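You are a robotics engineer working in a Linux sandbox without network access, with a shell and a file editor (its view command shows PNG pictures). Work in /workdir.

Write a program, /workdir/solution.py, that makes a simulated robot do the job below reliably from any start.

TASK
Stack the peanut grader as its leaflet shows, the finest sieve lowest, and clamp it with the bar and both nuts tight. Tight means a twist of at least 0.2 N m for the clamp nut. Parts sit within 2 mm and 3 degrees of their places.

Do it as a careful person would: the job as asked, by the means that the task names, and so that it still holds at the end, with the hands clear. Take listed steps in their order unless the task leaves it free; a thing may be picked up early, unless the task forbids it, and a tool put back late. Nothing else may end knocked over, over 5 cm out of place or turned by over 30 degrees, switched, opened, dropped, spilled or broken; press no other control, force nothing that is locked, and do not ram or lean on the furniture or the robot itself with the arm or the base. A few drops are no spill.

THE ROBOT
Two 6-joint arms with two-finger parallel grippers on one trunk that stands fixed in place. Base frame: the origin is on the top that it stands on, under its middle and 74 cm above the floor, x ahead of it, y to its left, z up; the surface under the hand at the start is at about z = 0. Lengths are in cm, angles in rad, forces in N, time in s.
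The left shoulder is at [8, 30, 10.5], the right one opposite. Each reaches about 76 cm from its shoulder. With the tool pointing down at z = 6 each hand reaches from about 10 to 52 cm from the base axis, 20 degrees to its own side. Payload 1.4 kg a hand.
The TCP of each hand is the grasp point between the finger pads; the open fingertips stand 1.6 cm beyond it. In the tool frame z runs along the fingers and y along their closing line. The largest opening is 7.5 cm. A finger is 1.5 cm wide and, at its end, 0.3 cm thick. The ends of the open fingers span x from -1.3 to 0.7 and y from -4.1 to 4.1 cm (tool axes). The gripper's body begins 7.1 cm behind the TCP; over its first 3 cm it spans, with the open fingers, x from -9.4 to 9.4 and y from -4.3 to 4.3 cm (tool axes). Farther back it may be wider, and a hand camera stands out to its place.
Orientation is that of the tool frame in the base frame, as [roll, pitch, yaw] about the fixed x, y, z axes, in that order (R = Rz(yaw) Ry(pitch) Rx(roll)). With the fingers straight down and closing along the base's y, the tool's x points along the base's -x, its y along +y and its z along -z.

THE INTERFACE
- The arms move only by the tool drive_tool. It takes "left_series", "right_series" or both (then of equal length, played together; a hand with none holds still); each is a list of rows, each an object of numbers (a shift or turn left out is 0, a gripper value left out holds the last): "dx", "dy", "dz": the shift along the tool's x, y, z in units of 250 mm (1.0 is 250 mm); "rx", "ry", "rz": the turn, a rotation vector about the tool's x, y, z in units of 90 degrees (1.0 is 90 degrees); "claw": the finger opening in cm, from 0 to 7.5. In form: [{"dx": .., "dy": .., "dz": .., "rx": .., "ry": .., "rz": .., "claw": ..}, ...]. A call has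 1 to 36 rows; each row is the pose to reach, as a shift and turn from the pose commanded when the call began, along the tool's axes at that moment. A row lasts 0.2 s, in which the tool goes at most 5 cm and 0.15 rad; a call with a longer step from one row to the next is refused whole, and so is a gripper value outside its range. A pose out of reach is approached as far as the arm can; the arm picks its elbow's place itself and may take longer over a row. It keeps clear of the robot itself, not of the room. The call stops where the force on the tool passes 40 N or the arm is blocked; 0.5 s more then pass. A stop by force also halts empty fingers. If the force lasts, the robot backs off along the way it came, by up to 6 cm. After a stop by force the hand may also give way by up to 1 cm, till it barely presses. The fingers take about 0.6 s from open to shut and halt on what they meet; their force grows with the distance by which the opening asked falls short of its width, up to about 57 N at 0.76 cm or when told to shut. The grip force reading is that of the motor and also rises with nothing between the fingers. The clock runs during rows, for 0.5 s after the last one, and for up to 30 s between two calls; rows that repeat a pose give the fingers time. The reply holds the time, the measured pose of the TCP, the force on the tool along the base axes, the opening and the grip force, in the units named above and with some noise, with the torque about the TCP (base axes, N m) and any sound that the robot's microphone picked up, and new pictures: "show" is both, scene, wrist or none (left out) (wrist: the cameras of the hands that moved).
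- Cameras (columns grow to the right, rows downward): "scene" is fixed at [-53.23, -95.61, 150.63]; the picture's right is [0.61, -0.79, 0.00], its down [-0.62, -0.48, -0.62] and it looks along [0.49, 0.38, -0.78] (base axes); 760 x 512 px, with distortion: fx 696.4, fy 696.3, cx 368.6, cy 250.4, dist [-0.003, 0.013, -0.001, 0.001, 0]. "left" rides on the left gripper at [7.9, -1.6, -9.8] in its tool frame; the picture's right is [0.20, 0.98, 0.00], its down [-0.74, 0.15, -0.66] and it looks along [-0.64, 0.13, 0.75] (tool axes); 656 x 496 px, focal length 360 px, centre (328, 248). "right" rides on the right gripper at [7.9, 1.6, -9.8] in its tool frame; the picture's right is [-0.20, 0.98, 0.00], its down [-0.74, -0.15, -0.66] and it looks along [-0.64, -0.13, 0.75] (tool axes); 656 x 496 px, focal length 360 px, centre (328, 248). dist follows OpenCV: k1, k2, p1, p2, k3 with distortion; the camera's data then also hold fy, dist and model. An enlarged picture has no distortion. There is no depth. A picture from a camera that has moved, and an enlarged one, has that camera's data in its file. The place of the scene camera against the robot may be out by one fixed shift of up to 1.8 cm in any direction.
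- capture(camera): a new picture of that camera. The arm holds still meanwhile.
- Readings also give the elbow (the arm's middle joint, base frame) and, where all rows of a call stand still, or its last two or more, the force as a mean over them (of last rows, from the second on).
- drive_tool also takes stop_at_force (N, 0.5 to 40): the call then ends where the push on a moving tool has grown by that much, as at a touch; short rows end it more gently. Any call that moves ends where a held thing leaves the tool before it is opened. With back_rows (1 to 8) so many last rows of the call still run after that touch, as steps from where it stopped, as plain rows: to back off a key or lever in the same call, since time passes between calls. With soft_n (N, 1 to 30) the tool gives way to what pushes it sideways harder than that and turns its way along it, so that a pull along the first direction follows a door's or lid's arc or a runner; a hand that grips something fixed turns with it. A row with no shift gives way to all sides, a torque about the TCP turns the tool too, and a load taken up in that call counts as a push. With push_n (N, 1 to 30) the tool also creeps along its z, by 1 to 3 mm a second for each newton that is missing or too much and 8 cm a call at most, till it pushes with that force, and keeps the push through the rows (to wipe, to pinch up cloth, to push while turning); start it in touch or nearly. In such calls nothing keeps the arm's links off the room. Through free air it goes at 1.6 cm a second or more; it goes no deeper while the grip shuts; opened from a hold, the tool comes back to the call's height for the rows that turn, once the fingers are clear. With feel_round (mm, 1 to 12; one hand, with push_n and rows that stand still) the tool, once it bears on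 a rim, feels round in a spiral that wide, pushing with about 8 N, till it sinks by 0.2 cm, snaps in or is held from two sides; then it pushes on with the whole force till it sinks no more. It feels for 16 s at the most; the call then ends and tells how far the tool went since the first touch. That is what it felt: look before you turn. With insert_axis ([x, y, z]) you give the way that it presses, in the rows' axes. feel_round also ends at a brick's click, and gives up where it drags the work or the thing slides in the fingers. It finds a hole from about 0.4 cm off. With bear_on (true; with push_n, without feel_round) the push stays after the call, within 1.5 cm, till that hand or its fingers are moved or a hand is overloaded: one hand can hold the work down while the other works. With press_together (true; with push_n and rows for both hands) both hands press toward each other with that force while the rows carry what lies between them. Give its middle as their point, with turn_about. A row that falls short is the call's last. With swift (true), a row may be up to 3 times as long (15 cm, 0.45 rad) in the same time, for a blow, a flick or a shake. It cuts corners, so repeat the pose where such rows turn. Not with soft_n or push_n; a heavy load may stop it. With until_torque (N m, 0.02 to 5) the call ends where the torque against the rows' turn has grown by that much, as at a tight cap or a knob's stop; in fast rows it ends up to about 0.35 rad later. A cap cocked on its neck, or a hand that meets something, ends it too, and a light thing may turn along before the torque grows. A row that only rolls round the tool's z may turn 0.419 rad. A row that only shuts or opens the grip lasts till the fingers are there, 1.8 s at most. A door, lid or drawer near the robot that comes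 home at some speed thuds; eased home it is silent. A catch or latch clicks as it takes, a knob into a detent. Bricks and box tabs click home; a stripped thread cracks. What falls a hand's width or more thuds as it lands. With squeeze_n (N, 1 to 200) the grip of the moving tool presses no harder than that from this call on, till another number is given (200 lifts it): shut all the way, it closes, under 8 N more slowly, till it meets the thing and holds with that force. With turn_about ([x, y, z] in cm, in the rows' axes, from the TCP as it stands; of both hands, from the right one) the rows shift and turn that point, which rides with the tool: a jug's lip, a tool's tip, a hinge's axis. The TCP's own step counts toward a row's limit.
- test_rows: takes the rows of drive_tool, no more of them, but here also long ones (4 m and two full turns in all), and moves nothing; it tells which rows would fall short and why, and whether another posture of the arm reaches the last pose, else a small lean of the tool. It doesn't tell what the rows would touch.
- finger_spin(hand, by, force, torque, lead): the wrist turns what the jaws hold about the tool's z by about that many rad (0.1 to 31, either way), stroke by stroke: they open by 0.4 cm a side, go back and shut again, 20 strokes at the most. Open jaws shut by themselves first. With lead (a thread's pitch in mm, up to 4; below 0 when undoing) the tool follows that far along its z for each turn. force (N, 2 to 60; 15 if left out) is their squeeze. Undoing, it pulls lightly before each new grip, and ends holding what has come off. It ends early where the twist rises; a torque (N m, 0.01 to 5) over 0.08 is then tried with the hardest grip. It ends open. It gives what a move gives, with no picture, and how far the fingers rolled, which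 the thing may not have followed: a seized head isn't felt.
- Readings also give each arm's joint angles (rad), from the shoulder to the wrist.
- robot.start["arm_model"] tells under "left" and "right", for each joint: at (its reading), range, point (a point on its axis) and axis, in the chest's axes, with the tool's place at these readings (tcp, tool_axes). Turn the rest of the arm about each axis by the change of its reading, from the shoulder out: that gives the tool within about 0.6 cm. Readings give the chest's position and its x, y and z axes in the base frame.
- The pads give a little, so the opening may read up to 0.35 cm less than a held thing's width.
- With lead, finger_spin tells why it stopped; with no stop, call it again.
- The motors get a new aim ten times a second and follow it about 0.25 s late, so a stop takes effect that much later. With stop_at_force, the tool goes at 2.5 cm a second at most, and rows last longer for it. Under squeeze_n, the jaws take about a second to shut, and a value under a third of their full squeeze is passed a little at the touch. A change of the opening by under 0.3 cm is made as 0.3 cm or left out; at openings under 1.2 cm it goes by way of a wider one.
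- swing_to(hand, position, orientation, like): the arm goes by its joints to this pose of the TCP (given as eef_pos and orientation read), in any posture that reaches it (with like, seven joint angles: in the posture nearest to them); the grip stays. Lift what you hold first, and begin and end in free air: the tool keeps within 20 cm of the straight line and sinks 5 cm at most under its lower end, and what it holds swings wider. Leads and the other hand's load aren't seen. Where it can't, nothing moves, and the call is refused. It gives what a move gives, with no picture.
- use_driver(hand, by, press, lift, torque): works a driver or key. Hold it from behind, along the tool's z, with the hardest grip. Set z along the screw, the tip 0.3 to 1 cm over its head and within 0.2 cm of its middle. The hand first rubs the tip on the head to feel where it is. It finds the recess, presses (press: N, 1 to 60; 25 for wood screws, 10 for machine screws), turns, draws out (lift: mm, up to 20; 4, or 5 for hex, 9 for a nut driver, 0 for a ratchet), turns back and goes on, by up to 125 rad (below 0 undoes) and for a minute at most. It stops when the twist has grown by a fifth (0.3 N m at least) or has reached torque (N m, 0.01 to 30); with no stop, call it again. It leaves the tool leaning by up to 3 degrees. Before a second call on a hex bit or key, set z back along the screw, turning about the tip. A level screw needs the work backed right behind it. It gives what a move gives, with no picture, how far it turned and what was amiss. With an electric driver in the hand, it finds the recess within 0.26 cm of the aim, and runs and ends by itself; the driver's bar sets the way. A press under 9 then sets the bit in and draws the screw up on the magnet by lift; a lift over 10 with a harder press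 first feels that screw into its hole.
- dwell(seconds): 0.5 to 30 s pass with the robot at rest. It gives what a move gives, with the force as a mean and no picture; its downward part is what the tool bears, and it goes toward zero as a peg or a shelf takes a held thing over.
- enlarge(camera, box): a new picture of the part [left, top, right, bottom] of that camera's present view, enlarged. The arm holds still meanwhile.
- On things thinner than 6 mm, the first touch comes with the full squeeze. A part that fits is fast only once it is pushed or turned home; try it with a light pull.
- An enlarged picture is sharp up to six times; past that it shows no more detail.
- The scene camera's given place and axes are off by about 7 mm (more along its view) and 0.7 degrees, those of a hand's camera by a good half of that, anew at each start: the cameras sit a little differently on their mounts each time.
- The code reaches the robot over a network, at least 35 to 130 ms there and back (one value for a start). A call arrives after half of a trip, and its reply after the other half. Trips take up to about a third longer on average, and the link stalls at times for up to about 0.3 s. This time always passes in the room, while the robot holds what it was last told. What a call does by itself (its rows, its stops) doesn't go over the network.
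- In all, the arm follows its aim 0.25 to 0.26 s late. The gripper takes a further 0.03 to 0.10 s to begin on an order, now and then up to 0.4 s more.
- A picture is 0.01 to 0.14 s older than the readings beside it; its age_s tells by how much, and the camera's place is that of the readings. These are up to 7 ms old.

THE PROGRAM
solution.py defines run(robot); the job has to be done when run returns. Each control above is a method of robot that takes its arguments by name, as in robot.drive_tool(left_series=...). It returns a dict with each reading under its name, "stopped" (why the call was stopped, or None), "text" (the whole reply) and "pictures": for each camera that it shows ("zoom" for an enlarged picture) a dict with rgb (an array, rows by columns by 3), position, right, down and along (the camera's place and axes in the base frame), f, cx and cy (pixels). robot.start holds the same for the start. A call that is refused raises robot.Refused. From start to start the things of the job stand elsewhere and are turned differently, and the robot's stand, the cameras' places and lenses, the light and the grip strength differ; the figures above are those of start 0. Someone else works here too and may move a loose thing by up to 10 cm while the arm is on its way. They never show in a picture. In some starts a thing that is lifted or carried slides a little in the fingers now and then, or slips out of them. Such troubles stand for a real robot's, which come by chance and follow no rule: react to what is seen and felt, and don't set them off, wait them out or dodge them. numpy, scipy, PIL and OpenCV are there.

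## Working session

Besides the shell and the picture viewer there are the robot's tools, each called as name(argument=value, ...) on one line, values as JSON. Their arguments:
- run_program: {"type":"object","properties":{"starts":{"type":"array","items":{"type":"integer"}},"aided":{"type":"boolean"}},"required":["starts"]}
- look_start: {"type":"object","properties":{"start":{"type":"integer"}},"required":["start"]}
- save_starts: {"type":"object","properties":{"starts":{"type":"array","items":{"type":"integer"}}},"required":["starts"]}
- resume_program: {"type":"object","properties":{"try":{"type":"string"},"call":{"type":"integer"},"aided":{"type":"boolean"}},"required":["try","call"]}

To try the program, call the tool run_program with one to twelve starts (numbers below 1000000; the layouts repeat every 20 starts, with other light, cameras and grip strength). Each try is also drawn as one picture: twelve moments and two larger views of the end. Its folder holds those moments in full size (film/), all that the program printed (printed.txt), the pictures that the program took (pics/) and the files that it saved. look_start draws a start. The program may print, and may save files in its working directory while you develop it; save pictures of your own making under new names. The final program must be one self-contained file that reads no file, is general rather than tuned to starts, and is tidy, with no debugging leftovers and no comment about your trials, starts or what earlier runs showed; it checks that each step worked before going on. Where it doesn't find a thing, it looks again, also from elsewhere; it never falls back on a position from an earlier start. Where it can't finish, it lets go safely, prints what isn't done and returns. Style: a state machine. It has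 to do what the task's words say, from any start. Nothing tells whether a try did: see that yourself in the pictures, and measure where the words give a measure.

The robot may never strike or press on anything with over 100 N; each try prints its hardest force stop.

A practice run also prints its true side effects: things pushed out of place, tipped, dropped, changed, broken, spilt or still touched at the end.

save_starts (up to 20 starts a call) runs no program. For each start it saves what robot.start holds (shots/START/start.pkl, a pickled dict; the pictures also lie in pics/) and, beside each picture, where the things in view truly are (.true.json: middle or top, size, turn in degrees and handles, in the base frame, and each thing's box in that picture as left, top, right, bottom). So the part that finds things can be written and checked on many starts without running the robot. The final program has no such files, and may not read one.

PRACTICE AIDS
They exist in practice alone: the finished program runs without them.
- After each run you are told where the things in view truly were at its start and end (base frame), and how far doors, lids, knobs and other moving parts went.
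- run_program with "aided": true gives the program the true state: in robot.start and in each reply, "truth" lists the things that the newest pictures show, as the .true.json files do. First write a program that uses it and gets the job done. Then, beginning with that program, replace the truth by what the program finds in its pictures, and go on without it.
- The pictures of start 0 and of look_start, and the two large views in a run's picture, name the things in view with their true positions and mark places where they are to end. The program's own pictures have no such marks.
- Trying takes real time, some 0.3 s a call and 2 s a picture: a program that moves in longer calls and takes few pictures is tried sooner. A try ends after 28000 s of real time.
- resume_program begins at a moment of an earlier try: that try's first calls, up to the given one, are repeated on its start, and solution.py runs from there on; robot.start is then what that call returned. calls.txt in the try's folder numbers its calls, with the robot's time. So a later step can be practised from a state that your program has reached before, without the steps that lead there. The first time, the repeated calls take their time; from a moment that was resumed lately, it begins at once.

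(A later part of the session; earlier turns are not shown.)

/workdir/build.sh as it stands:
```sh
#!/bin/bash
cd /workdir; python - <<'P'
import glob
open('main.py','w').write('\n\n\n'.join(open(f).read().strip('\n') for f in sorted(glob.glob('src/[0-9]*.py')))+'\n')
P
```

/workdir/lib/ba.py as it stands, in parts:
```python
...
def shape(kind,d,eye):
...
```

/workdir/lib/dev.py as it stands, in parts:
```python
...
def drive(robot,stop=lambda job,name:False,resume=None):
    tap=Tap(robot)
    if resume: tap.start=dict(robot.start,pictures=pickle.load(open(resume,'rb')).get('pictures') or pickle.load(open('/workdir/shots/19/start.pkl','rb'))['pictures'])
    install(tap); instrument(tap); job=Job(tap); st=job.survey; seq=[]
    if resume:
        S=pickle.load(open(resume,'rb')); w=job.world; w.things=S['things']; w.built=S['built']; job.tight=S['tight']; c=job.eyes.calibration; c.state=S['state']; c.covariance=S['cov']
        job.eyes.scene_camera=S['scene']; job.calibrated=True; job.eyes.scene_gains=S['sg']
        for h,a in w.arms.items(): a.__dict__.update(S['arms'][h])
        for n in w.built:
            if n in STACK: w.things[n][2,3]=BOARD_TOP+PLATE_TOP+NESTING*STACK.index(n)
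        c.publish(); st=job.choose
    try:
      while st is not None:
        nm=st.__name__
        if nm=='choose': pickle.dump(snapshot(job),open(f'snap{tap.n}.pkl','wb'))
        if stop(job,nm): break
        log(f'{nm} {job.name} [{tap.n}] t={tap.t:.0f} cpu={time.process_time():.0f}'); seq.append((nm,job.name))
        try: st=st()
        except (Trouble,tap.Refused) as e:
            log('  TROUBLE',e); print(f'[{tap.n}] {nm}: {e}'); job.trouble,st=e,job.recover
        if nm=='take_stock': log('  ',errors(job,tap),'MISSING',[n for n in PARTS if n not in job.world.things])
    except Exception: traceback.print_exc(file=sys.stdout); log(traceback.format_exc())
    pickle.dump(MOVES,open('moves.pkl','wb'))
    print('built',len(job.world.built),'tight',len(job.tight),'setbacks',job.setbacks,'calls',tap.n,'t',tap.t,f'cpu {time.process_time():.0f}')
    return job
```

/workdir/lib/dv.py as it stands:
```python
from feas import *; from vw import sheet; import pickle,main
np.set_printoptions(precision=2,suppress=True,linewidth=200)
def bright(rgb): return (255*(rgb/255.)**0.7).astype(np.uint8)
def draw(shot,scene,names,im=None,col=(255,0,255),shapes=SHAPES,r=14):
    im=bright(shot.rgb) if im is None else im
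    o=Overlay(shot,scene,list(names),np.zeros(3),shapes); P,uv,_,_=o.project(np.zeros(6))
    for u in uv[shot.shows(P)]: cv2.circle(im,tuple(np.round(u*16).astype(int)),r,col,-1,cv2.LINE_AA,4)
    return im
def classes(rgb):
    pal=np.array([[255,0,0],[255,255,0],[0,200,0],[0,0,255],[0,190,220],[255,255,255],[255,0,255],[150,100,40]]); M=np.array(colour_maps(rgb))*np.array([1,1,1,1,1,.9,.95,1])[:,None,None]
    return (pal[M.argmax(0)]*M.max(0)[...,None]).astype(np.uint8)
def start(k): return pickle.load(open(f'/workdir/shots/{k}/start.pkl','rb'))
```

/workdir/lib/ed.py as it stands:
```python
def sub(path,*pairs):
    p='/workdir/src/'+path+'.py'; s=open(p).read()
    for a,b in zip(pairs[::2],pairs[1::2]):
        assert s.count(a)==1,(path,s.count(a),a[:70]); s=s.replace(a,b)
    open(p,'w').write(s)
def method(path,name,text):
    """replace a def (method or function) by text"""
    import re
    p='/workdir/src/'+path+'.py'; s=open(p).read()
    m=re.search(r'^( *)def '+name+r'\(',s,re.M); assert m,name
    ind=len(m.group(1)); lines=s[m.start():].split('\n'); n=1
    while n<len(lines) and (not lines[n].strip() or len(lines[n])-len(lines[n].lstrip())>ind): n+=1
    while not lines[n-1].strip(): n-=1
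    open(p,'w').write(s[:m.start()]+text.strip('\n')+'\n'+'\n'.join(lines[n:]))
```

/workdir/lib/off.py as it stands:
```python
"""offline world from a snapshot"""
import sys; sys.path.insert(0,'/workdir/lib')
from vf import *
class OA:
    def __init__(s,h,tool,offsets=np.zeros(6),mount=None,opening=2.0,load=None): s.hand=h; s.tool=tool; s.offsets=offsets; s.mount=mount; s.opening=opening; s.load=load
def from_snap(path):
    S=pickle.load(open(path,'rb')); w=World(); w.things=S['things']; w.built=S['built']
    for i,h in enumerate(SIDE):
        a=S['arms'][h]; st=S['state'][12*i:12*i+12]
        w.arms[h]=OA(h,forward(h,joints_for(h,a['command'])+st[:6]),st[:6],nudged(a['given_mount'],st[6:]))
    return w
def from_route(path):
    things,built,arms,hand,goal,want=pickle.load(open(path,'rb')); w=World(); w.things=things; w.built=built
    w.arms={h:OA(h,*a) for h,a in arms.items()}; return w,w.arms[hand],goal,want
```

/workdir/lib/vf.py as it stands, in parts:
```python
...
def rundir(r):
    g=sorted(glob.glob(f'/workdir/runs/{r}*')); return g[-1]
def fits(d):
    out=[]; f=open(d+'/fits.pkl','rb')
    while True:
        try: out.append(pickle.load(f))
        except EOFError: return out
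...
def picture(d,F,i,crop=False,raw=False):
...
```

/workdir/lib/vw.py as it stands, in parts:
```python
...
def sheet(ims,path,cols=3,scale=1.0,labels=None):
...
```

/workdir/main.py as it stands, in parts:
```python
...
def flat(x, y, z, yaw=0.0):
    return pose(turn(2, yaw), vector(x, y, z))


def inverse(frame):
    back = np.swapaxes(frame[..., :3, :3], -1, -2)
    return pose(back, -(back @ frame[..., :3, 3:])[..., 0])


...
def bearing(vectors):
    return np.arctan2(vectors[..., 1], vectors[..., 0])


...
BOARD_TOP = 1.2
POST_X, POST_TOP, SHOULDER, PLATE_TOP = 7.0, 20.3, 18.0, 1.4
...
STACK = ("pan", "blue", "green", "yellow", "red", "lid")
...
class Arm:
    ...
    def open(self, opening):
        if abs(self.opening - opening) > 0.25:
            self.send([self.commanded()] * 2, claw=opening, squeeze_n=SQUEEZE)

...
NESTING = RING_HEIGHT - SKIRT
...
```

View /workdir/view/a.png

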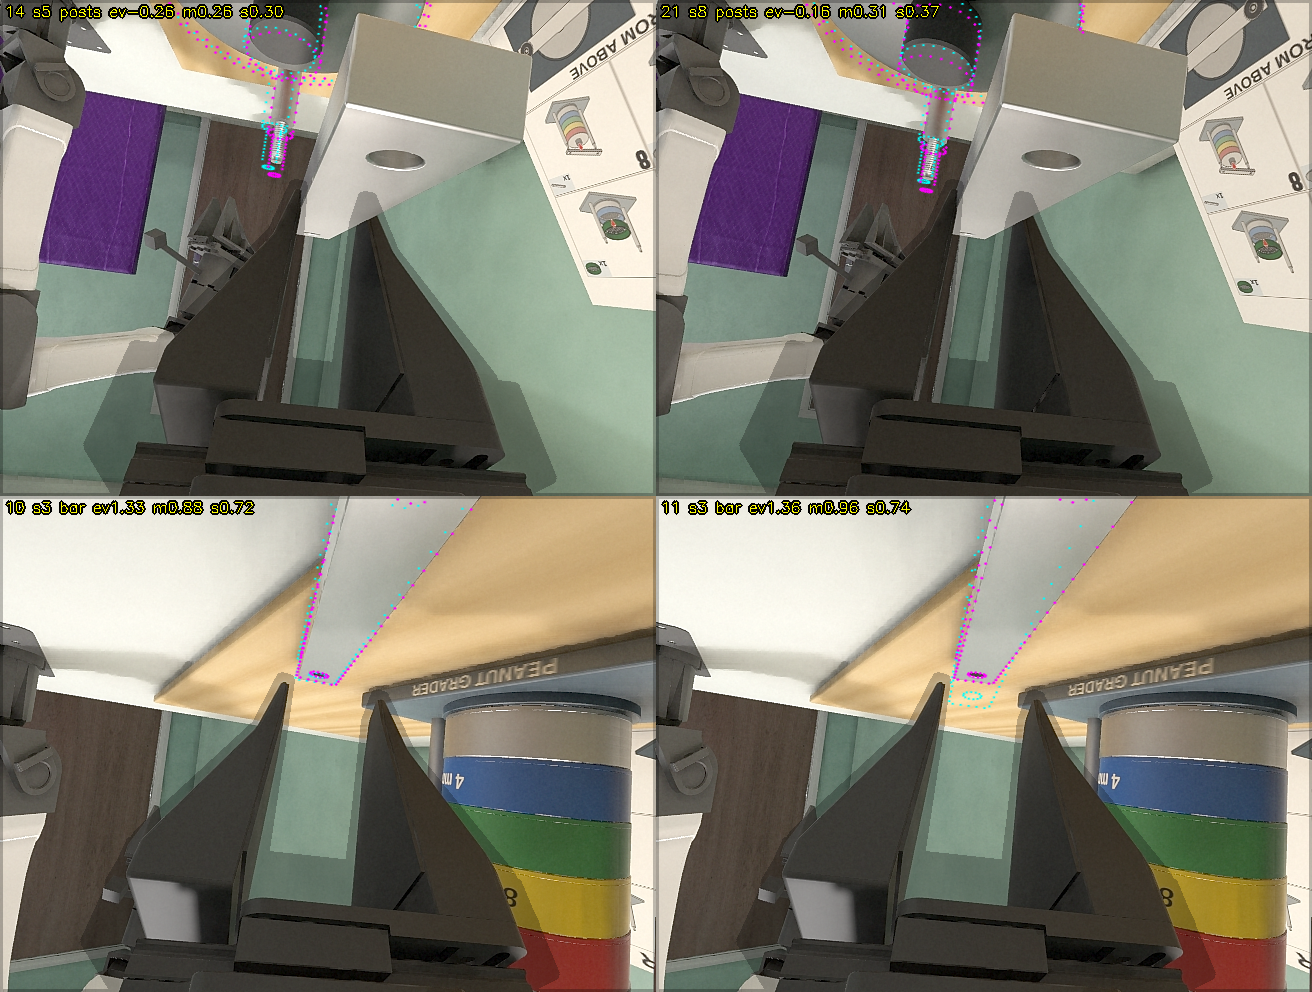

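```bash
cd /workdir; python - <<'P'
import pickle,numpy as np
for k in range(20):
    s=pickle.load(open(f'shots/{k}/start.pkl','rb'))
    print(k,[(c,round(p['f'],1),round(p.get('fy',0),1),p['cx'],p['cy'],p.get('dist'),p.get('model'),p['rgb'].shape[:2]) for c,p in s['pictures'].items() if c!='right'])
print(s['pictures']['left'].keys())
P
python - <<'P'
import sys; sys.path.insert(0,'/workdir/lib')
from off import *
d=rundir('021'); F=fits(d); ims=[]
for i,box in ((21,(140,0,460,210)),):
  for raw in (True,False):
    im,l=picture(d,F,i,raw=raw); ims.append(cv2.resize(im[box[1]:box[3],box[0]:box[2]],None,fx=3,fy=3,interpolation=cv2.INTER_CUBIC))
sheet(ims,'/workdir/view/a.png',1)
print({k:v[:3,3] for k,v in F[21][2].items()}); print(F[21][1],F[21][3])
P
```

```text
0 [('scene', 696.4, 696.3, 368.6, 250.4, array([-0.003,  0.013, -0.001,  0.001,  0.   ]), 'radial', (512, 760)), ('left', 360.1, 0, 328.0, 248.0, None, None, (496, 656))]
1 [('scene', 696.4, 696.3, 368.6, 250.4, array([-0.003,  0.013, -0.001,  0.001,  0.   ]), 'radial', (512, 760)), ('left', 360.1, 0, 328.0, 248.0, None, None, (496, 656))]
2 [('scene', 696.4, 696.3, 368.6, 250.4, array([-0.003,  0.013, -0.001,  0.001,  0.   ]), 'radial', (512, 760)), ('left', 360.1, 0, 328.0, 248.0, None, None, (496, 656))]
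3 [('scene', 696.4, 696.3, 368.6, 250.4, array([-0.003,  0.013, -0.001,  0.001,  0.   ]), 'radial', (512, 760)), ('left', 360.1, 0, 328.0, 248.0, None, None, (496, 656))]
4 [('scene', 696.4, 696.3, 368.6, 250.4, array([-0.003,  0.013, -0.001,  0.001,  0.   ]), 'radial', (512, 760)), ('left', 360.1, 0, 328.0, 248.0, None, None, (496, 656))]
5 [('scene', 523.2, 523.1, 368.6, 250.4, array([-0.003,  0.013, -0.001,  0.001,  0.   ]), 'radial', (512, 760)), ('left', 360.1, 0, 328.0, 248.0, None, None, (496, 656))]
6 [('scene', 696.4, 696.3, 368.6, 250.4, array([-0.003,  0.013, -0.001,  0.001,  0.   ]), 'radial', (512, 760)), ('left', 360.1, 0, 328.0, 248.0, None, None, (496, 656))]
7 [('scene', 678.4, 678.3, 368.6, 250.4, array([-0.003,  0.013, -0.001,  0.001,  0.   ]), 'radial', (512, 760)), ('left', 360.1, 0, 328.0, 248.0, None, None, (496, 656))]
8 [('scene', 696.4, 696.3, 368.6, 250.4, array([-0.003,  0.013, -0.001,  0.001,  0.   ]), 'radial', (512, 760)), ('left', 360.1, 0, 328.0, 248.0, None, None, (496, 656))]
9 [('scene', 333.9, 333.8, 368.6, 250.4, array([-0.003,  0.013, -0.001,  0.001,  0.   ]), 'radial', (512, 760)), ('left', 360.1, 0, 328.0, 248.0, None, None, (496, 656))]
10 [('scene', 696.4, 696.3, 368.6, 250.4, array([-0.003,  0.013, -0.001,  0.001,  0.   ]), 'radial', (512, 760)), ('left', 360.1, 0, 328.0, 248.0, None, None, (496, 656))]
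11 [('scene', 696.4, 696.3, 368.6, 250.4, array([-0.003,  0.013, -0.001,  0.001,  0.   ]), 'radial', (512, 760)), ('left', 360.1, 0, 328.0, 248.0, None, None, (496, 656))]
12 [('scene', 696.4, 696.3, 368.6, 250.4, array([-0.003,  0.013, -0.001,  0.001,  0.   ]), 'radial', (512, 760)), ('left', 360.1, 0, 328.0, 248.0, None, None, (496, 656))]
13 [('scene', 524.3, 524.2, 368.6, 250.4, array([-0.003,  0.013, -0.001,  0.001,  0.   ]), 'radial', (512, 760)), ('left', 360.1, 0, 328.0, 248.0, None, None, (496, 656))]
14 [('scene', 696.4, 696.3, 368.6, 250.4, array([-0.003,  0.013, -0.001,  0.001,  0.   ]), 'radial', (512, 760)), ('left', 360.1, 0, 328.0, 248.0, None, None, (496, 656))]
15 [('scene', 696.4, 696.3, 368.6, 250.4, array([-0.003,  0.013, -0.001,  0.001,  0.   ]), 'radial', (512, 760)), ('left', 360.1, 0, 328.0, 248.0, None, None, (496, 656))]
16 [('scene', 597.2, 597.1, 368.6, 250.4, array([-0.003,  0.013, -0.001,  0.001,  0.   ]), 'radial', (512, 760)), ('left', 360.1, 0, 328.0, 248.0, None, None, (496, 656))]
17 [('scene', 573.8, 573.7, 368.6, 250.4, array([-0.003,  0.013, -0.001,  0.001,  0.   ]), 'radial', (512, 760)), ('left', 360.1, 0, 328.0, 248.0, None, None, (496, 656))]
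18 [('scene', 679.9, 679.8, 368.6, 250.4, array([-0.003,  0.013, -0.001,  0.001,  0.   ]), 'radial', (512, 760)), ('left', 360.1, 0, 328.0, 248.0, None, None, (496, 656))]
19 [('scene', 696.4, 696.3, 368.6, 250.4, array([-0.003,  0.013, -0.001,  0.001,  0.   ]), 'radial', (512, 760)), ('left', 360.1, 0, 328.0, 248.0, None, None, (496, 656))]
dict_keys(['position', 'right', 'down', 'along', 'f', 'cx', 'cy', 'age_s', 'rgb'])
{'board': array([37.1 ,  0.69,  0.  ]), 'first nut': array([41.89, 21.27,  1.22]), 'second nut': array([50.68, -1.16,  1.19]), 'pan': array([37.11,  0.59,  2.61]), 'blue': array([37.01,  0.51,  5.38]), 'green': array([37.09,  0.54,  8.15]), 'yellow': array([37.07,  0.5 , 10.93]), 'red': array([37.12,  0.48, 13.7 ]), 'lid': array([37.19,  0.57, 16.47]), 'bar': array([39.9 ,  0.92, 23.31]), 'posts': array([37.08,  0.52,  1.2 ])}
[[ 0.97  0.17  0.15 38.07]
 [ 0.16 -0.07 -0.98 13.7 ]
 [-0.16  0.98 -0.09 26.9 ]
 [ 0.    0.    0.    1.  ]] ['posts', 'yellow', 'red', 'lid']
```

View /workdir/view/a.png

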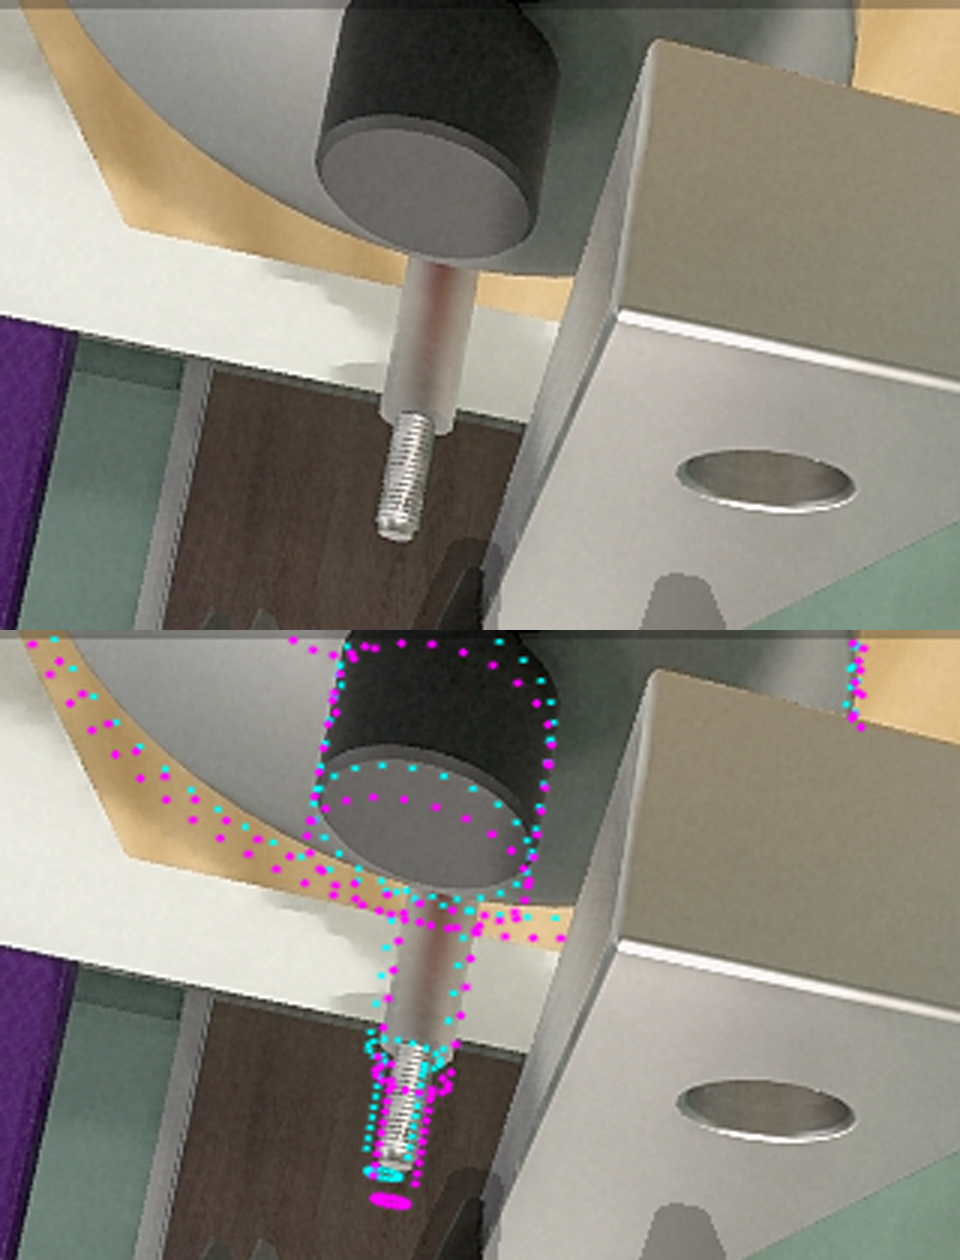

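```bash
cd /workdir; PYTHONPATH=lib python - <<'P'
from ed import *
method('10_geometry','inverse','''
def inverse(frame):
    return np.linalg.inv(frame)
''')
sub('../lib/dev',"""        for n in w.built:
            if n in STACK: w.things[n][2,3]=BOARD_TOP+PLATE_TOP+NESTING*STACK.index(n)
""","""        for n in ['stand']+w.built:
            T=w.things[n]; w.things[n]=flat(*T[:2,3],BOARD_TOP+PLATE_TOP+NESTING*STACK.index(n) if n in STACK else T[2,3],bearing(T[:3,0]))
""")
P
./build.sh
```

```text
(no output)
```

resume_program(try="018_start19", call=290, aided=true)

```text
start 19: the program ran to its end; ended at 1202 s after 382 calls; force stops 0; side effects: none; picture: runs/022_start19/film.png
truly, at the start (base frame, cm): grader stand middle [36.8, -0.4, 11.4], turned -90.0 degrees; catch pan middle [21.8, -20.7, 2.9], turned -26.0 degrees; blue sieve middle [45.3, 33.6, 2.9], turned 139.0 degrees; green sieve middle [49.8, -31.0, 2.9], turned 33.0 degrees; yellow sieve middle [28.3, 16.6, 2.9], turned -90.0 degrees; red sieve middle [24.0, 31.9, 2.9], turned 12.0 degrees; grader lid middle [26.6, -36.5, 2.6], turned -77.0 degrees; clamp bar middle [21.1, 1.0, 1.8], turned 115.0 degrees; clamp nut middle [42.3, 20.0, 1.9], turned 81.0 degrees; clamp nut middle [50.2, -2.9, 1.9], turned 101.0 degrees; peanut grader board middle [36.8, -0.4, 0.6], turned -90.0 degrees; peanut grader leaflet middle [64.4, 0.1, 13.3], turned -90.0 degrees
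truly, at the end (base frame, cm): grader stand middle [36.8, -0.4, 11.4], turned -90.0 degrees; catch pan middle [36.7, -0.4, 4.3], turned 30.0 degrees; blue sieve middle [36.8, -0.4, 7.1], turned 120.0 degrees; green sieve middle [36.8, -0.4, 9.8], turned 127.0 degrees; yellow sieve middle [36.9, -0.3, 12.6], turned -96.0 degrees; red sieve middle [36.9, -0.3, 15.3], turned -47.0 degrees; grader lid middle [36.9, -0.2, 17.8], turned -32.0 degrees; clamp bar middle [36.7, -0.3, 19.8], turned 90.0 degrees; clamp nut middle [36.8, 6.6, 21.1], turned 104.0 degrees; clamp nut middle [50.2, -2.9, 1.9], turned 101.0 degrees; peanut grader board middle [36.8, -0.4, 0.6], turned -90.0 degrees; peanut grader leaflet middle [64.4, 0.1, 13.3], turned -90.0 degrees; lid finial middle [44.0, 1.7, 64.7], turned -90.0 degrees
[363] turn_nut: the left hand was stopped (stopped in row 15 (left hand): the held thing left the tool; the commanded pose is now the measured one)
[373] take_nut: the stand is out of sight
[381] take_nut: the stand is out of sight
built 8 tight 0 setbacks {} calls 382 t 1202.0 cpu 21
```

```bash
cd /workdir; grep -v "^        fit" runs/022*/log.txt | cut -c1-175 | head -150
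```

```text
choose None [0] t=0 cpu=0
reach bar [2] t=468 cpu=1
    plan bar left lean 45 side 0.0 pick -63 place [-89.74  45.  ] final True goal [37.08  0.52 19.2 ] slant 0
grasp bar [5] t=476 cpu=1
        settle 1 calls [-0.11 -0.07  0.09] -> [0.07 0.04 0.05] [-0.09 -0.05  0.34]
    shut [10] 2.31
carry bar [12] t=486 cpu=2
    sight [14] [-2.9   0.1  -3.79] [-0.06 -0.47  0.06] load [0.83 0.01 1.76] F [0.5, -0.7, 0.5] TRUE [ 0.2   2.9  21.85] tilt 0
align bar [14] t=492 cpu=2
    sight [15] [-2.91  0.08 -3.79] [-0.19 -0.82 -0.03] load [0.82 0.   1.76] F [0.2, -0.2, 1.2] TRUE [ 0.2   2.9  21.85] tilt 0
        settle 3 calls [ 0.18 -0.05  0.98] -> [-0.03  0.01  0.  ] [-0.14  0.12  0.14]
    sight [20] [-2.78  0.11 -2.6 ] [0.38 0.   0.54] load [0.82 0.01 1.76] F [4.3, -1.4, 0.3] TRUE [ 0.    2.8  20.55] tilt 0
        settle 4 calls [ 0.18 -0.12  0.75] -> [ 0.07 -0.08  0.12] [-0.18 -0.27 -0.03]
    sight [26] [-2.58 -0.11 -2.67] [ 0.01 -0.15 -0.11] load [0.82 0.01 1.75] F [-5.7, 2.6, -6.8] TRUE [-0.3   2.6  20.65] tilt 0
thread bar [26] t=504 cpu=3
        settle 5 calls [-1.41 -0.26  0.5 ] -> [-0.16 -0.03 -0.13] [ 0.08  0.38 -0.21]
    sight [33] [-0.04 -0.02 -2.92] [-0.55  0.43  0.09] load [0.83 0.01 1.74] F [-5.2, 3.1, -5.6] TRUE [-0.1   0.   20.75] tilt 0
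    sight [35] [ 0.03 -0.04 -1.51] [ 0.31  0.21 -0.19] load [0.83 0.01 1.74] F [7.1, -4.5, 3.7] TRUE [-0.   -0.1  19.35] tilt 0
    sight [37] [ 0.03  0.12 -1.27] [ 0.44 -0.36  0.38] load [0.83 0.01 1.74] F [0.9, -1.2, 1.1] TRUE [-0.   -0.1  19.25] tilt 0
    sight [39] [ 0.03  0.15 -0.8 ] [0.42 0.38 0.61] load [0.84 0.01 1.72] F [7.6, -4.1, 3.7] TRUE [-0.   -0.1  18.75] tilt 0
    sight [41] [ 0.04 -0.01 -0.2 ] [-0.13  0.29 -0.04] load [ 0.82 -0.    1.73] F [5.8, -2.6, 4.4] TRUE [-0.   -0.1  18.05] tilt 0
release bar [41] t=524 cpu=4
    relax [41] twist -0.04 F [5.8, -2.6, 4.4] grip 58.8
    placed [45] bar [ 0.05 -0.03 17.99] tilt 1.7 TRUE [-0.   -0.1  17.95] tilt 0
choose bar [45] t=528 cpu=4
reach first nut [47] t=535 cpu=5
    plan first nut left lean 35 side 0.0 pick -15 place [-20.  35.] final True goal [36.82  7.51 20.4 ] slant 0
grasp first nut [50] t=542 cpu=5
        settle 1 calls [-0.19 -0.08 -0.14] -> [-0.04 -0.01 -0.03] [0.08 0.07 0.01]
    shut [55] 2.65
carry first nut [57] t=552 cpu=5
    stroke left lean 35 10..-80 merit 7.8
    sight [59] [ 0.29  0.19 -3.17] [0.64 0.18 0.58] load [0.8  0.01 2.02] F [-4.2, 7.2, -7.7] TRUE [-6.9  -0.2  22.25] tilt 0
align first nut [59] t=556 cpu=6
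    sight [60] [ 0.27  0.19 -3.17] [0.74 0.14 0.6 ] load [0.8  0.02 2.02] F [-3.9, 7.2, -8.4] TRUE [-6.9  -0.2  22.25] tilt 0
        settle 4 calls [ 0.1   0.01 -0.03] -> [ 0.03 -0.01  0.12] [-0.13 -0.1   0.04]
    sight [66] [ 0.18  0.11 -1.3 ] [-0.38 -0.41  0.27] load [0.83 0.02 1.99] F [3.3, -5.0, 2.9] TRUE [-6.9   0.   20.35] tilt 0
        settle 1 calls [-0.04 -0.2   0.04] -> [ 0.01  0.03 -0.01] [0.11 0.07 0.04]
    sight [69] [-0.06 -0.03 -1.52] [ 0.17  0.09 -0.24] load [0.82 0.02 2.  ] F [-4.2, 3.9, -5.3] TRUE [-7.1   0.2  20.55] tilt 0
start_nut first nut [69] t=568 cpu=6
    sight [72] [ 0.12  0.21 -0.82] [ 0.41 -0.6  11.59] load [0.91 0.03 1.9 ] F [2.9, -5.0, 5.4] TRUE [-7.    0.   19.95] tilt 0
release first nut [73] t=578 cpu=7
    relax [73] twist 0.1 F [-5.6, 0.7, -4.2] grip 16.6
    placed [77] first nut [-6.88 -0.03 19.95] tilt 1.2 TRUE [-7.    0.   19.85] tilt 0
choose first nut [77] t=582 cpu=7
take_nut first nut [77] t=582 cpu=7
    stroke left lean 35 10..-80 merit 7.9
    placed [80] first nut [-6.86 -0.05 19.89] tilt 1.4 TRUE [-7.    0.   19.85] tilt 0
    placed [82] first nut [-6.94 -0.1  19.91] tilt 0.8 TRUE [-7.    0.   19.85] tilt 0
    placed [84] first nut [-6.94 -0.01 19.94] tilt 0.6 TRUE [-7.    0.   19.85] tilt 0
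    idle 0.11 drift [-0.06  0.07 -0.13]
turn_nut first nut [85] t=608 cpu=8
    placed [86] first nut [-6.93 -0.12 19.96] tilt 0.8 TRUE [-7.    0.   19.85] tilt 0
        settle 1 calls [-0.12 -0.01 -0.07] -> [-0.02 -0.06 -0.04] [-0.03 -0.15  0.08]
    shut [89] 2.65
    relax [90] twist 0.12 F [-6.9, 2.2, -0.4] grip 16.4
turn_nut first nut [93] t=624 cpu=8
    placed [94] first nut [-6.95 -0.13 19.97] tilt 0.8 TRUE [-7.    0.   19.85] tilt 0
        settle 3 calls [-0.11  0.05  0.1 ] -> [-0.08 -0.07 -0.18] [ 0.27  0.2  -0.1 ]
    shut [99] 2.6
    relax [100] twist 0.14 F [-7.4, 1.6, 0.5] grip 17.6
turn_nut first nut [103] t=642 cpu=9
    placed [104] first nut [-6.95 -0.14 19.98] tilt 0.9 TRUE [-7.    0.   19.85] tilt 0
        settle 0 calls [-0.02  0.08 -0.05] -> [-0.02  0.08 -0.05] [-0.06  0.07 -0.04]
    shut [106] 2.63
    relax [107] twist 0.13 F [-6.4, 1.1, 0.4] grip 17.2
turn_nut first nut [110] t=657 cpu=9
    placed [111] first nut [-6.88 -0.26 20.04] tilt 0.8 TRUE [-7.    0.   19.75] tilt 0
        settle 2 calls [-0.02  0.08 -0.16] -> [0.06 0.03 0.06] [-0.03  0.01 -0.01]
    shut [115] 2.63
    relax [116] twist 0.17 F [-6.8, 1.5, 0.7] grip 16.0
turn_nut first nut [119] t=674 cpu=9
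    placed [120] first nut [-6.87 -0.28 20.08] tilt 0.6 TRUE [-7.    0.   19.75] tilt 0
        settle 3 calls [-0.06  0.11 -0.27] -> [ 0.04 -0.07  0.03] [-0.12 -0.02 -0.01]
    shut [125] 2.62
    relax [126] twist 0.14 F [-7.5, -0.2, -0.1] grip 17.2
turn_nut first nut [129] t=692 cpu=9
    placed [130] first nut [-6.88 -0.25 20.12] tilt 0.7 TRUE [-7.    0.   19.75] tilt 0
        settle 3 calls [-0.08 -0.   -0.18] -> [ 0.07 -0.06 -0.09] [-0.14 -0.12 -0.03]
    shut [135] 2.6
    relax [136] twist 0.14 F [-6.1, 1.7, 0.0] grip 16.5
turn_nut first nut [139] t=709 cpu=10
    placed [140] first nut [-6.97 -0.09 20.1 ] tilt 0.8 TRUE [-7.    0.   19.65] tilt 0
        settle 0 calls [ 0.11  0.01 -0.01] -> [ 0.11  0.01 -0.01] [ 0.22 -0.11 -0.38]
    shut [142] 2.6
    relax [143] twist 0.12 F [-6.1, 1.2, -1.1] grip 16.4
turn_nut first nut [146] t=724 cpu=10
    placed [147] first nut [-6.96 -0.11 20.12] tilt 0.7 TRUE [-7.    0.   19.65] tilt 0
        settle 1 calls [ 0.15 -0.21  0.38] -> [-0.   -0.06 -0.07] [ 0.04  0.05 -0.1 ]
    shut [150] 2.6
    relax [151] twist 0.09 F [-5.1, 0.7, 0.3] grip 16.9
turn_nut first nut [154] t=740 cpu=10
    placed [155] first nut [-6.97 -0.09 20.13] tilt 0.6 TRUE [-7.    0.   19.65] tilt 0
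        settle 0 calls [-0.    0.04 -0.07] -> [-0.    0.04 -0.07] [ 0.05  0.05 -0.11]
    shut [157] 2.6
    relax [158] twist 0.11 F [-6.4, 1.8, 0.6] grip 17.4
turn_nut first nut [161] t=754 cpu=10
    placed [162] first nut [-6.98 -0.11 20.14] tilt 0.6 TRUE [-7.    0.   19.55] tilt 0
        settle 3 calls [-0.09 -0.06 -0.14] -> [ 0.07  0.07 -0.4 ] [0.37 0.23 0.23]
    shut [167] 2.6
    relax [168] twist 0.14 F [-5.9, 2.9, -0.4] grip 16.6
turn_nut first nut [171] t=772 cpu=11
    placed [172] first nut [-6.98 -0.1  20.16] tilt 0.6 TRUE [-7.    0.   19.55] tilt 0
        settle 0 calls [-0.03 -0.05 -0.07] -> [-0.03 -0.05 -0.07] [ 0.15  0.11 -0.07]
    shut [174] 2.62
    relax [175] twist 0.12 F [-6.4, 2.0, -0.2] grip 16.9
turn_nut first nut [178] t=787 cpu=11
    placed [179] first nut [-6.98 -0.1  20.17] tilt 0.4 TRUE [-7.    0.   19.55] tilt 0
        settle 0 calls [-0.1  -0.02 -0.03] -> [-0.1  -0.02 -0.03] [0.15 0.04 0.04]
    shut [181] 2.62
    relax [182] twist 0.11 F [-5.6, 1.8, -0.3] grip 16.0
turn_nut first nut [185] t=802 cpu=11
    placed [186] first nut [-6.98 -0.11 20.19] tilt 0.4 TRUE [-7.    0.   19.55] tilt 0
        settle 0 calls [-0.    0.04 -0.06] -> [-0.    0.04 -0.06] [-0.06  0.03  0.01]
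    shut [188] 2.62
    relax [189] twist 0.13 F [-6.4, 2.0, -0.6] grip 16.6
turn_nut first nut [192] t=817 cpu=11
    placed [193] first nut [-6.99 -0.09 20.19] tilt 0.4 TRUE [-7.    0.   19.45] tilt 0
        settle 3 calls [-0.01  0.1  -0.11] -> [-0.08  0.03 -0.08] [ 0.15  0.2  -0.06]
    shut [198] 2.62
    relax [199] twist 0.13 F [-6.1, 2.6, 0.1] grip 16.1
turn_nut first nut [202] t=835 cpu=12
    placed [203] first nut [-6.99 -0.04 20.19] tilt 0.4 TRUE [-7.    0.   19.45] tilt 0
        settle 1 calls [ 0.07 -0.08 -0.05] -> [ 0.04 -0.08 -0.03] [-0.04 -0.01 -0.12]
    shut [206] 2.62
    relax [207] twist 0.16 F [-5.8, 3.1, -3.3] grip 16.6
turn_nut first nut [210] t=851 cpu=12
    placed [211] first nut [-6.99 -0.03 20.19] tilt 0.4 TRUE [-7.    0.   19.45] tilt 0
        settle 1 calls [-0.21  0.06 -0.4 ] -> [ 0.01  0.07 -0.08] [0.05 0.14 0.02]
    shut [214] 2.62
    relax [215] twist 0.14 F [-6.0, 1.6, 0.2] grip 16.7
turn_nut first nut [218] t=866 cpu=12
    placed [219] first nut [-6.99 -0.04 20.19] tilt 0.4 TRUE [-7.    0.   19.35] tilt 0
        settle 3 calls [-0.12  0.09 -0.09] -> [-0.07  0.02 -0.16] [ 0.13  0.18 -0.21]
    shut [224] 2.62
    relax [225] twist 0.15 F [-5.1, 1.4, -0.6] grip 16.7
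turn_nut first nut [228] t=884 cpu=12
    placed [229] first nut [-6.98 -0.05 20.2 ] tilt 0.4 TRUE [-7.    0.   19.35] tilt 0
        settle 0 calls [ 0.02  0.08 -0.06] -> [ 0.02  0.08 -0.06] [ 0.17  0.1  -0.11]
    shut [231] 2.62
    relax [232] twist 0.15 F [-5.7, 1.8, -0.4] grip 15.6
turn_nut first nut [235] t=900 cpu=13
    placed [236] first nut [-6.99 -0.04 20.2 ] tilt 0.4 TRUE [-7.    0.   19.35] tilt 0
        settle 1 calls [-0.14  0.08 -0.07] -> [-0.   -0.05 -0.03] [-0.02 -0.08 -0.06]
    shut [239] 2.62
    relax [240] twist 0.14 F [-6.0, 2.4, 0.0] grip 16.4
turn_nut first nut [243] t=916 cpu=13
    placed [244] first nut [-7.   -0.03 20.2 ] tilt 0.3 TRUE [-7.    0.   19.25] tilt 0
        settle 1 calls [ 0.   -0.13  0.04] -> [0.06 0.03 0.07] [0.05 0.19 0.09]
    shut [247] 2.62
```

```bash
cd /workdir; grep -B2 "placed \[\(80\|86\|111\|147\|236\)\]" runs/022*/log.txt | cut -c1-150; python lib/vf.py 022 $(grep -B2 "placed \[\(80\|86\|111\|236\)\]" runs/022*/log.txt | grep posts | awk '{print $2}')
```

```text
        fit 52 s26 posts+ ev 1.33 m 0.68 seen 0.36 step [-0.25  0.15 -0.05] [ 0.41  0.23 -0.34]
        fit 53 s26 first nut ev 1.79 m 0.89 seen 1.00 step [-0.04 -0.14  0.07] [ 0.53  1.32 -0.  ]
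    placed [80] first nut [-6.86 -0.05 19.89] tilt 1.4 TRUE [-7.    0.   19.85] tilt 0
--
        fit 58 s29 posts+ ev 1.17 m 0.81 seen 0.38 step [-0.13  0.01 -0.11] [ 0.3   0.28 -0.3 ]
        fit 59 s29 first nut ev 1.80 m 0.88 seen 1.00 step [-0.12 -0.07  0.05] [-0.12  0.83 -0.  ]
    placed [86] first nut [-6.93 -0.12 19.96] tilt 0.8 TRUE [-7.    0.   19.85] tilt 0
--
        fit 64 s32 posts+ ev 1.17 m 0.63 seen 0.40 step [ 0.13  0.08 -0.29] [ 0.14  0.15 -0.13]
        fit 65 s32 first nut ev 1.78 m 0.85 seen 1.00 step [-0.26 -0.13  0.07] [0.25 0.8  0.  ]
    placed [111] first nut [-6.88 -0.26 20.04] tilt 0.8 TRUE [-7.    0.   19.75] tilt 0
--
        fit 72 s36 posts+ ev 1.13 m 0.52 seen 0.40 step [-0.29  0.05 -0.47] [ 0.28  0.52 -0.32]
        fit 73 s36 first nut ev 1.79 m 0.87 seen 1.00 step [-0.11 -0.05  0.04] [-0.09  0.67 -0.  ]
    placed [147] first nut [-6.96 -0.11 20.12] tilt 0.7 TRUE [-7.    0.   19.65] tilt 0
--
        fit 94 s47 posts+ ev 1.13 m 0.50 seen 0.41 step [-0.21  0.12 -0.71] [0.26 0.7  0.15]
        fit 95 s47 first nut ev 1.80 m 0.93 seen 1.00 step [-0.04 -0.01  0.01] [-0.21  0.36 -0.  ]
    placed [236] first nut [-6.99 -0.04 20.2 ] tilt 0.4 TRUE [-7.    0.   19.35] tilt 0
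```

View /workdir/view/a.png

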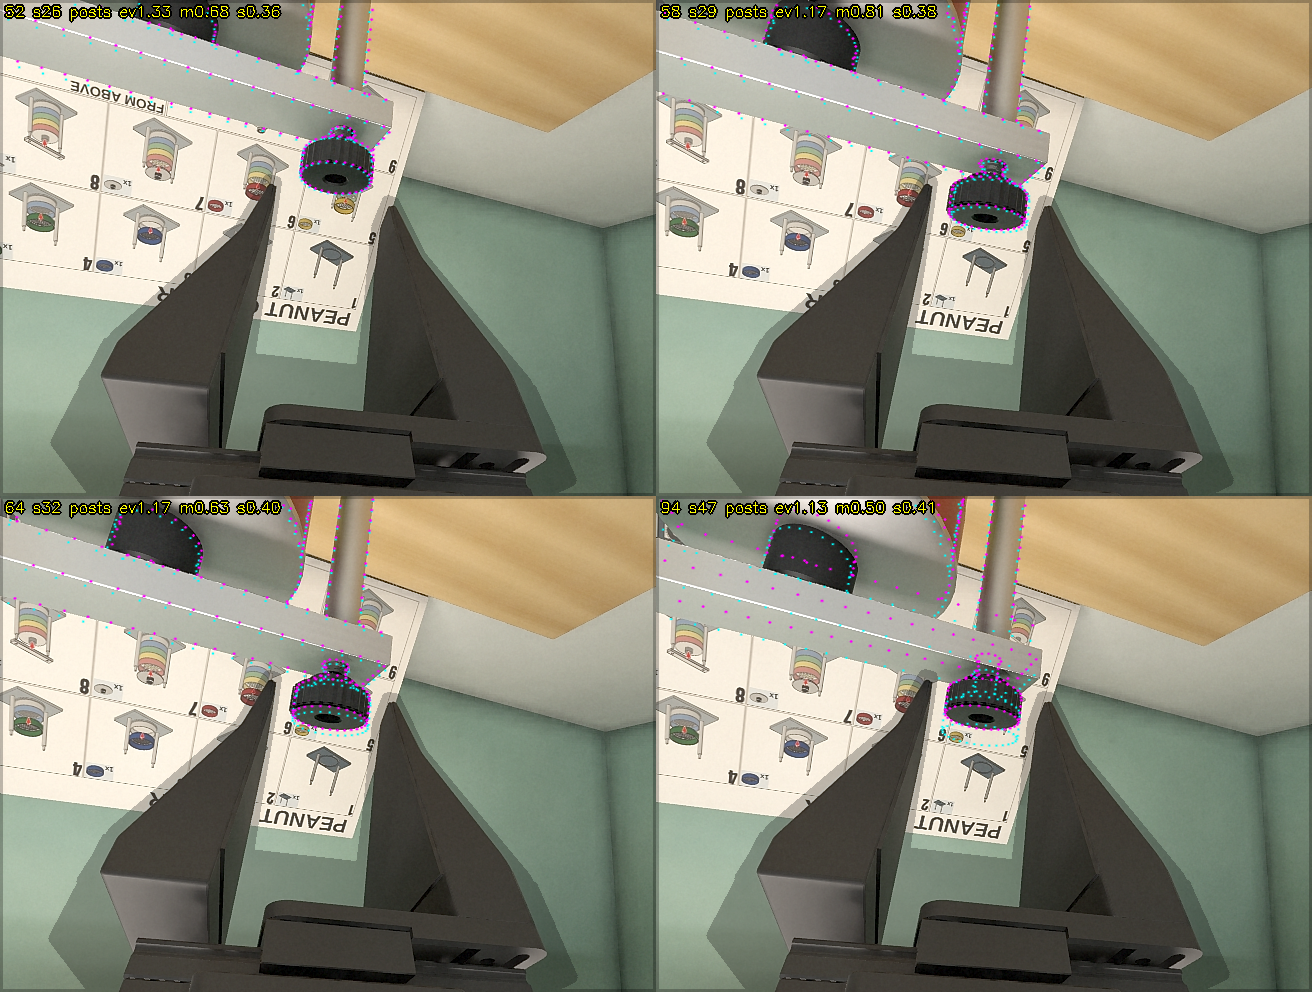

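```bash
cd /workdir; grep -v "^        fit\|settle\|^turn_nut" runs/022*/log.txt | cut -c1-175 | tail -62
```

```text
    relax [240] twist 0.14 F [-6.0, 2.4, 0.0] grip 16.4
    placed [244] first nut [-7.   -0.03 20.2 ] tilt 0.3 TRUE [-7.    0.   19.25] tilt 0
    shut [247] 2.62
    relax [248] twist 0.1 F [-5.9, 2.6, -0.3] grip 16.6
    placed [252] first nut [-7.   -0.04 20.2 ] tilt 0.4 TRUE [-7.    0.   19.25] tilt 0
    shut [257] 2.62
    relax [258] twist 0.12 F [-6.2, 2.4, 0.1] grip 16.6
    placed [262] first nut [-7.   -0.01 20.2 ] tilt 0.4 TRUE [-7.    0.   19.25] tilt 0
    shut [264] 2.62
    relax [265] twist 0.16 F [-5.8, 1.6, -0.3] grip 15.9
    placed [269] first nut [-7.   -0.01 20.19] tilt 0.3 TRUE [-7.    0.   19.15] tilt 0
    shut [272] 2.62
    relax [273] twist 0.17 F [-6.1, 2.9, -0.5] grip 16.3
    placed [277] first nut [-7.01 -0.   20.19] tilt 0.3 TRUE [-7.    0.   19.15] tilt 0
    shut [279] 2.63
    relax [280] twist 0.21 F [-6.4, 1.6, 0.0] grip 17.8
    placed [284] first nut [-7.01  0.02 20.18] tilt 0.3 TRUE [-7.    0.   19.15] tilt 0
    shut [286] 2.66
    relax [287] twist 0.2 F [-6.0, 2.0, 0.0] grip 18.3
    placed [291] first nut [-7.01 -0.02 20.19] tilt 0.2 TRUE [-7.    0.   19.15] tilt 0
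    shut [294] 2.65
    relax [295] twist 0.17 F [-5.7, 1.3, -0.8] grip 17.2
    placed [299] first nut [-7.    0.   20.18] tilt 0.3 TRUE [-7.    0.   19.15] tilt 0
    shut [304] 2.65
    relax [305] twist 0.19 F [-5.9, 0.6, -0.6] grip 18.1
    placed [309] first nut [-7.01  0.01 20.17] tilt 0.3 TRUE [-7.    0.   19.15] tilt 0
    shut [314] 2.66
    relax [315] twist 0.19 F [-4.4, 1.3, -0.9] grip 17.2
    placed [319] first nut [-7.    0.03 20.15] tilt 0.2 TRUE [-7.    0.   19.15] tilt 0
    shut [321] 2.66
    relax [322] twist 0.21 F [-5.6, 2.1, -0.4] grip 18.7
    placed [326] first nut [-7.01  0.03 20.14] tilt 0.3 TRUE [-7.    0.   19.15] tilt 0
    shut [328] 2.66
    relax [329] twist 0.2 F [-5.2, 1.6, 0.0] grip 18.0
    placed [333] first nut [-7.01  0.03 20.14] tilt 0.3 TRUE [-7.    0.   19.15] tilt 0
    shut [338] 2.66
    relax [339] twist 0.21 F [-6.9, 1.5, -0.3] grip 18.8
    placed [343] first nut [-7.02  0.06 20.12] tilt 0.3 TRUE [-7.    0.   19.15] tilt 0
    shut [348] 2.65
    relax [349] twist 0.22 F [-6.3, 1.6, 0.4] grip 17.0
    placed [353] first nut [-7.02  0.06 20.1 ] tilt 0.3 TRUE [-7.    0.   19.15] tilt 0
    shut [355] 2.66
    relax [356] twist 0.21 F [-5.9, 1.7, -3.5] grip 18.4
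    placed [360] first nut [-7.02  0.06 20.09] tilt 0.3 TRUE [-7.    0.   19.15] tilt 0
    shut [362] 2.66
      [363 drive_tool] stopped in row 15 (left hand): the held thing left the tool; the commanded pose is now the measured one stopped in row 15 (left hand): the held thing le
  TROUBLE the left hand was stopped (stopped in row 15 (left hand): the held thing left the tool; the commanded pose is now the measured one)
recover first nut [363] t=1152 cpu=17
choose first nut [366] t=1156 cpu=17
take_nut first nut [366] t=1156 cpu=17
    stroke left lean 35 10..-80 merit 7.9
    placed [369] first nut [-7.   -0.02 20.1 ] tilt 0.7 TRUE [-7.    0.   19.15] tilt 0
    placed [371] first nut [-7.01  0.06 20.07] tilt 0.1 TRUE [-7.    0.   19.15] tilt 0
  TROUBLE the stand is out of sight
recover first nut [373] t=1176 cpu=19
choose first nut [374] t=1178 cpu=19
take_nut first nut [374] t=1178 cpu=19
    stroke left lean 35 10..-80 merit 7.9
    placed [377] first nut [-7.01 -0.01 20.08] tilt 0.6 TRUE [-7.    0.   19.15] tilt 0
    placed [379] first nut [-7.    0.03 20.06] tilt 0.1 TRUE [-7.    0.   19.15] tilt 0
  TROUBLE the stand is out of sight
recover first nut [381] t=1199 cpu=21
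```

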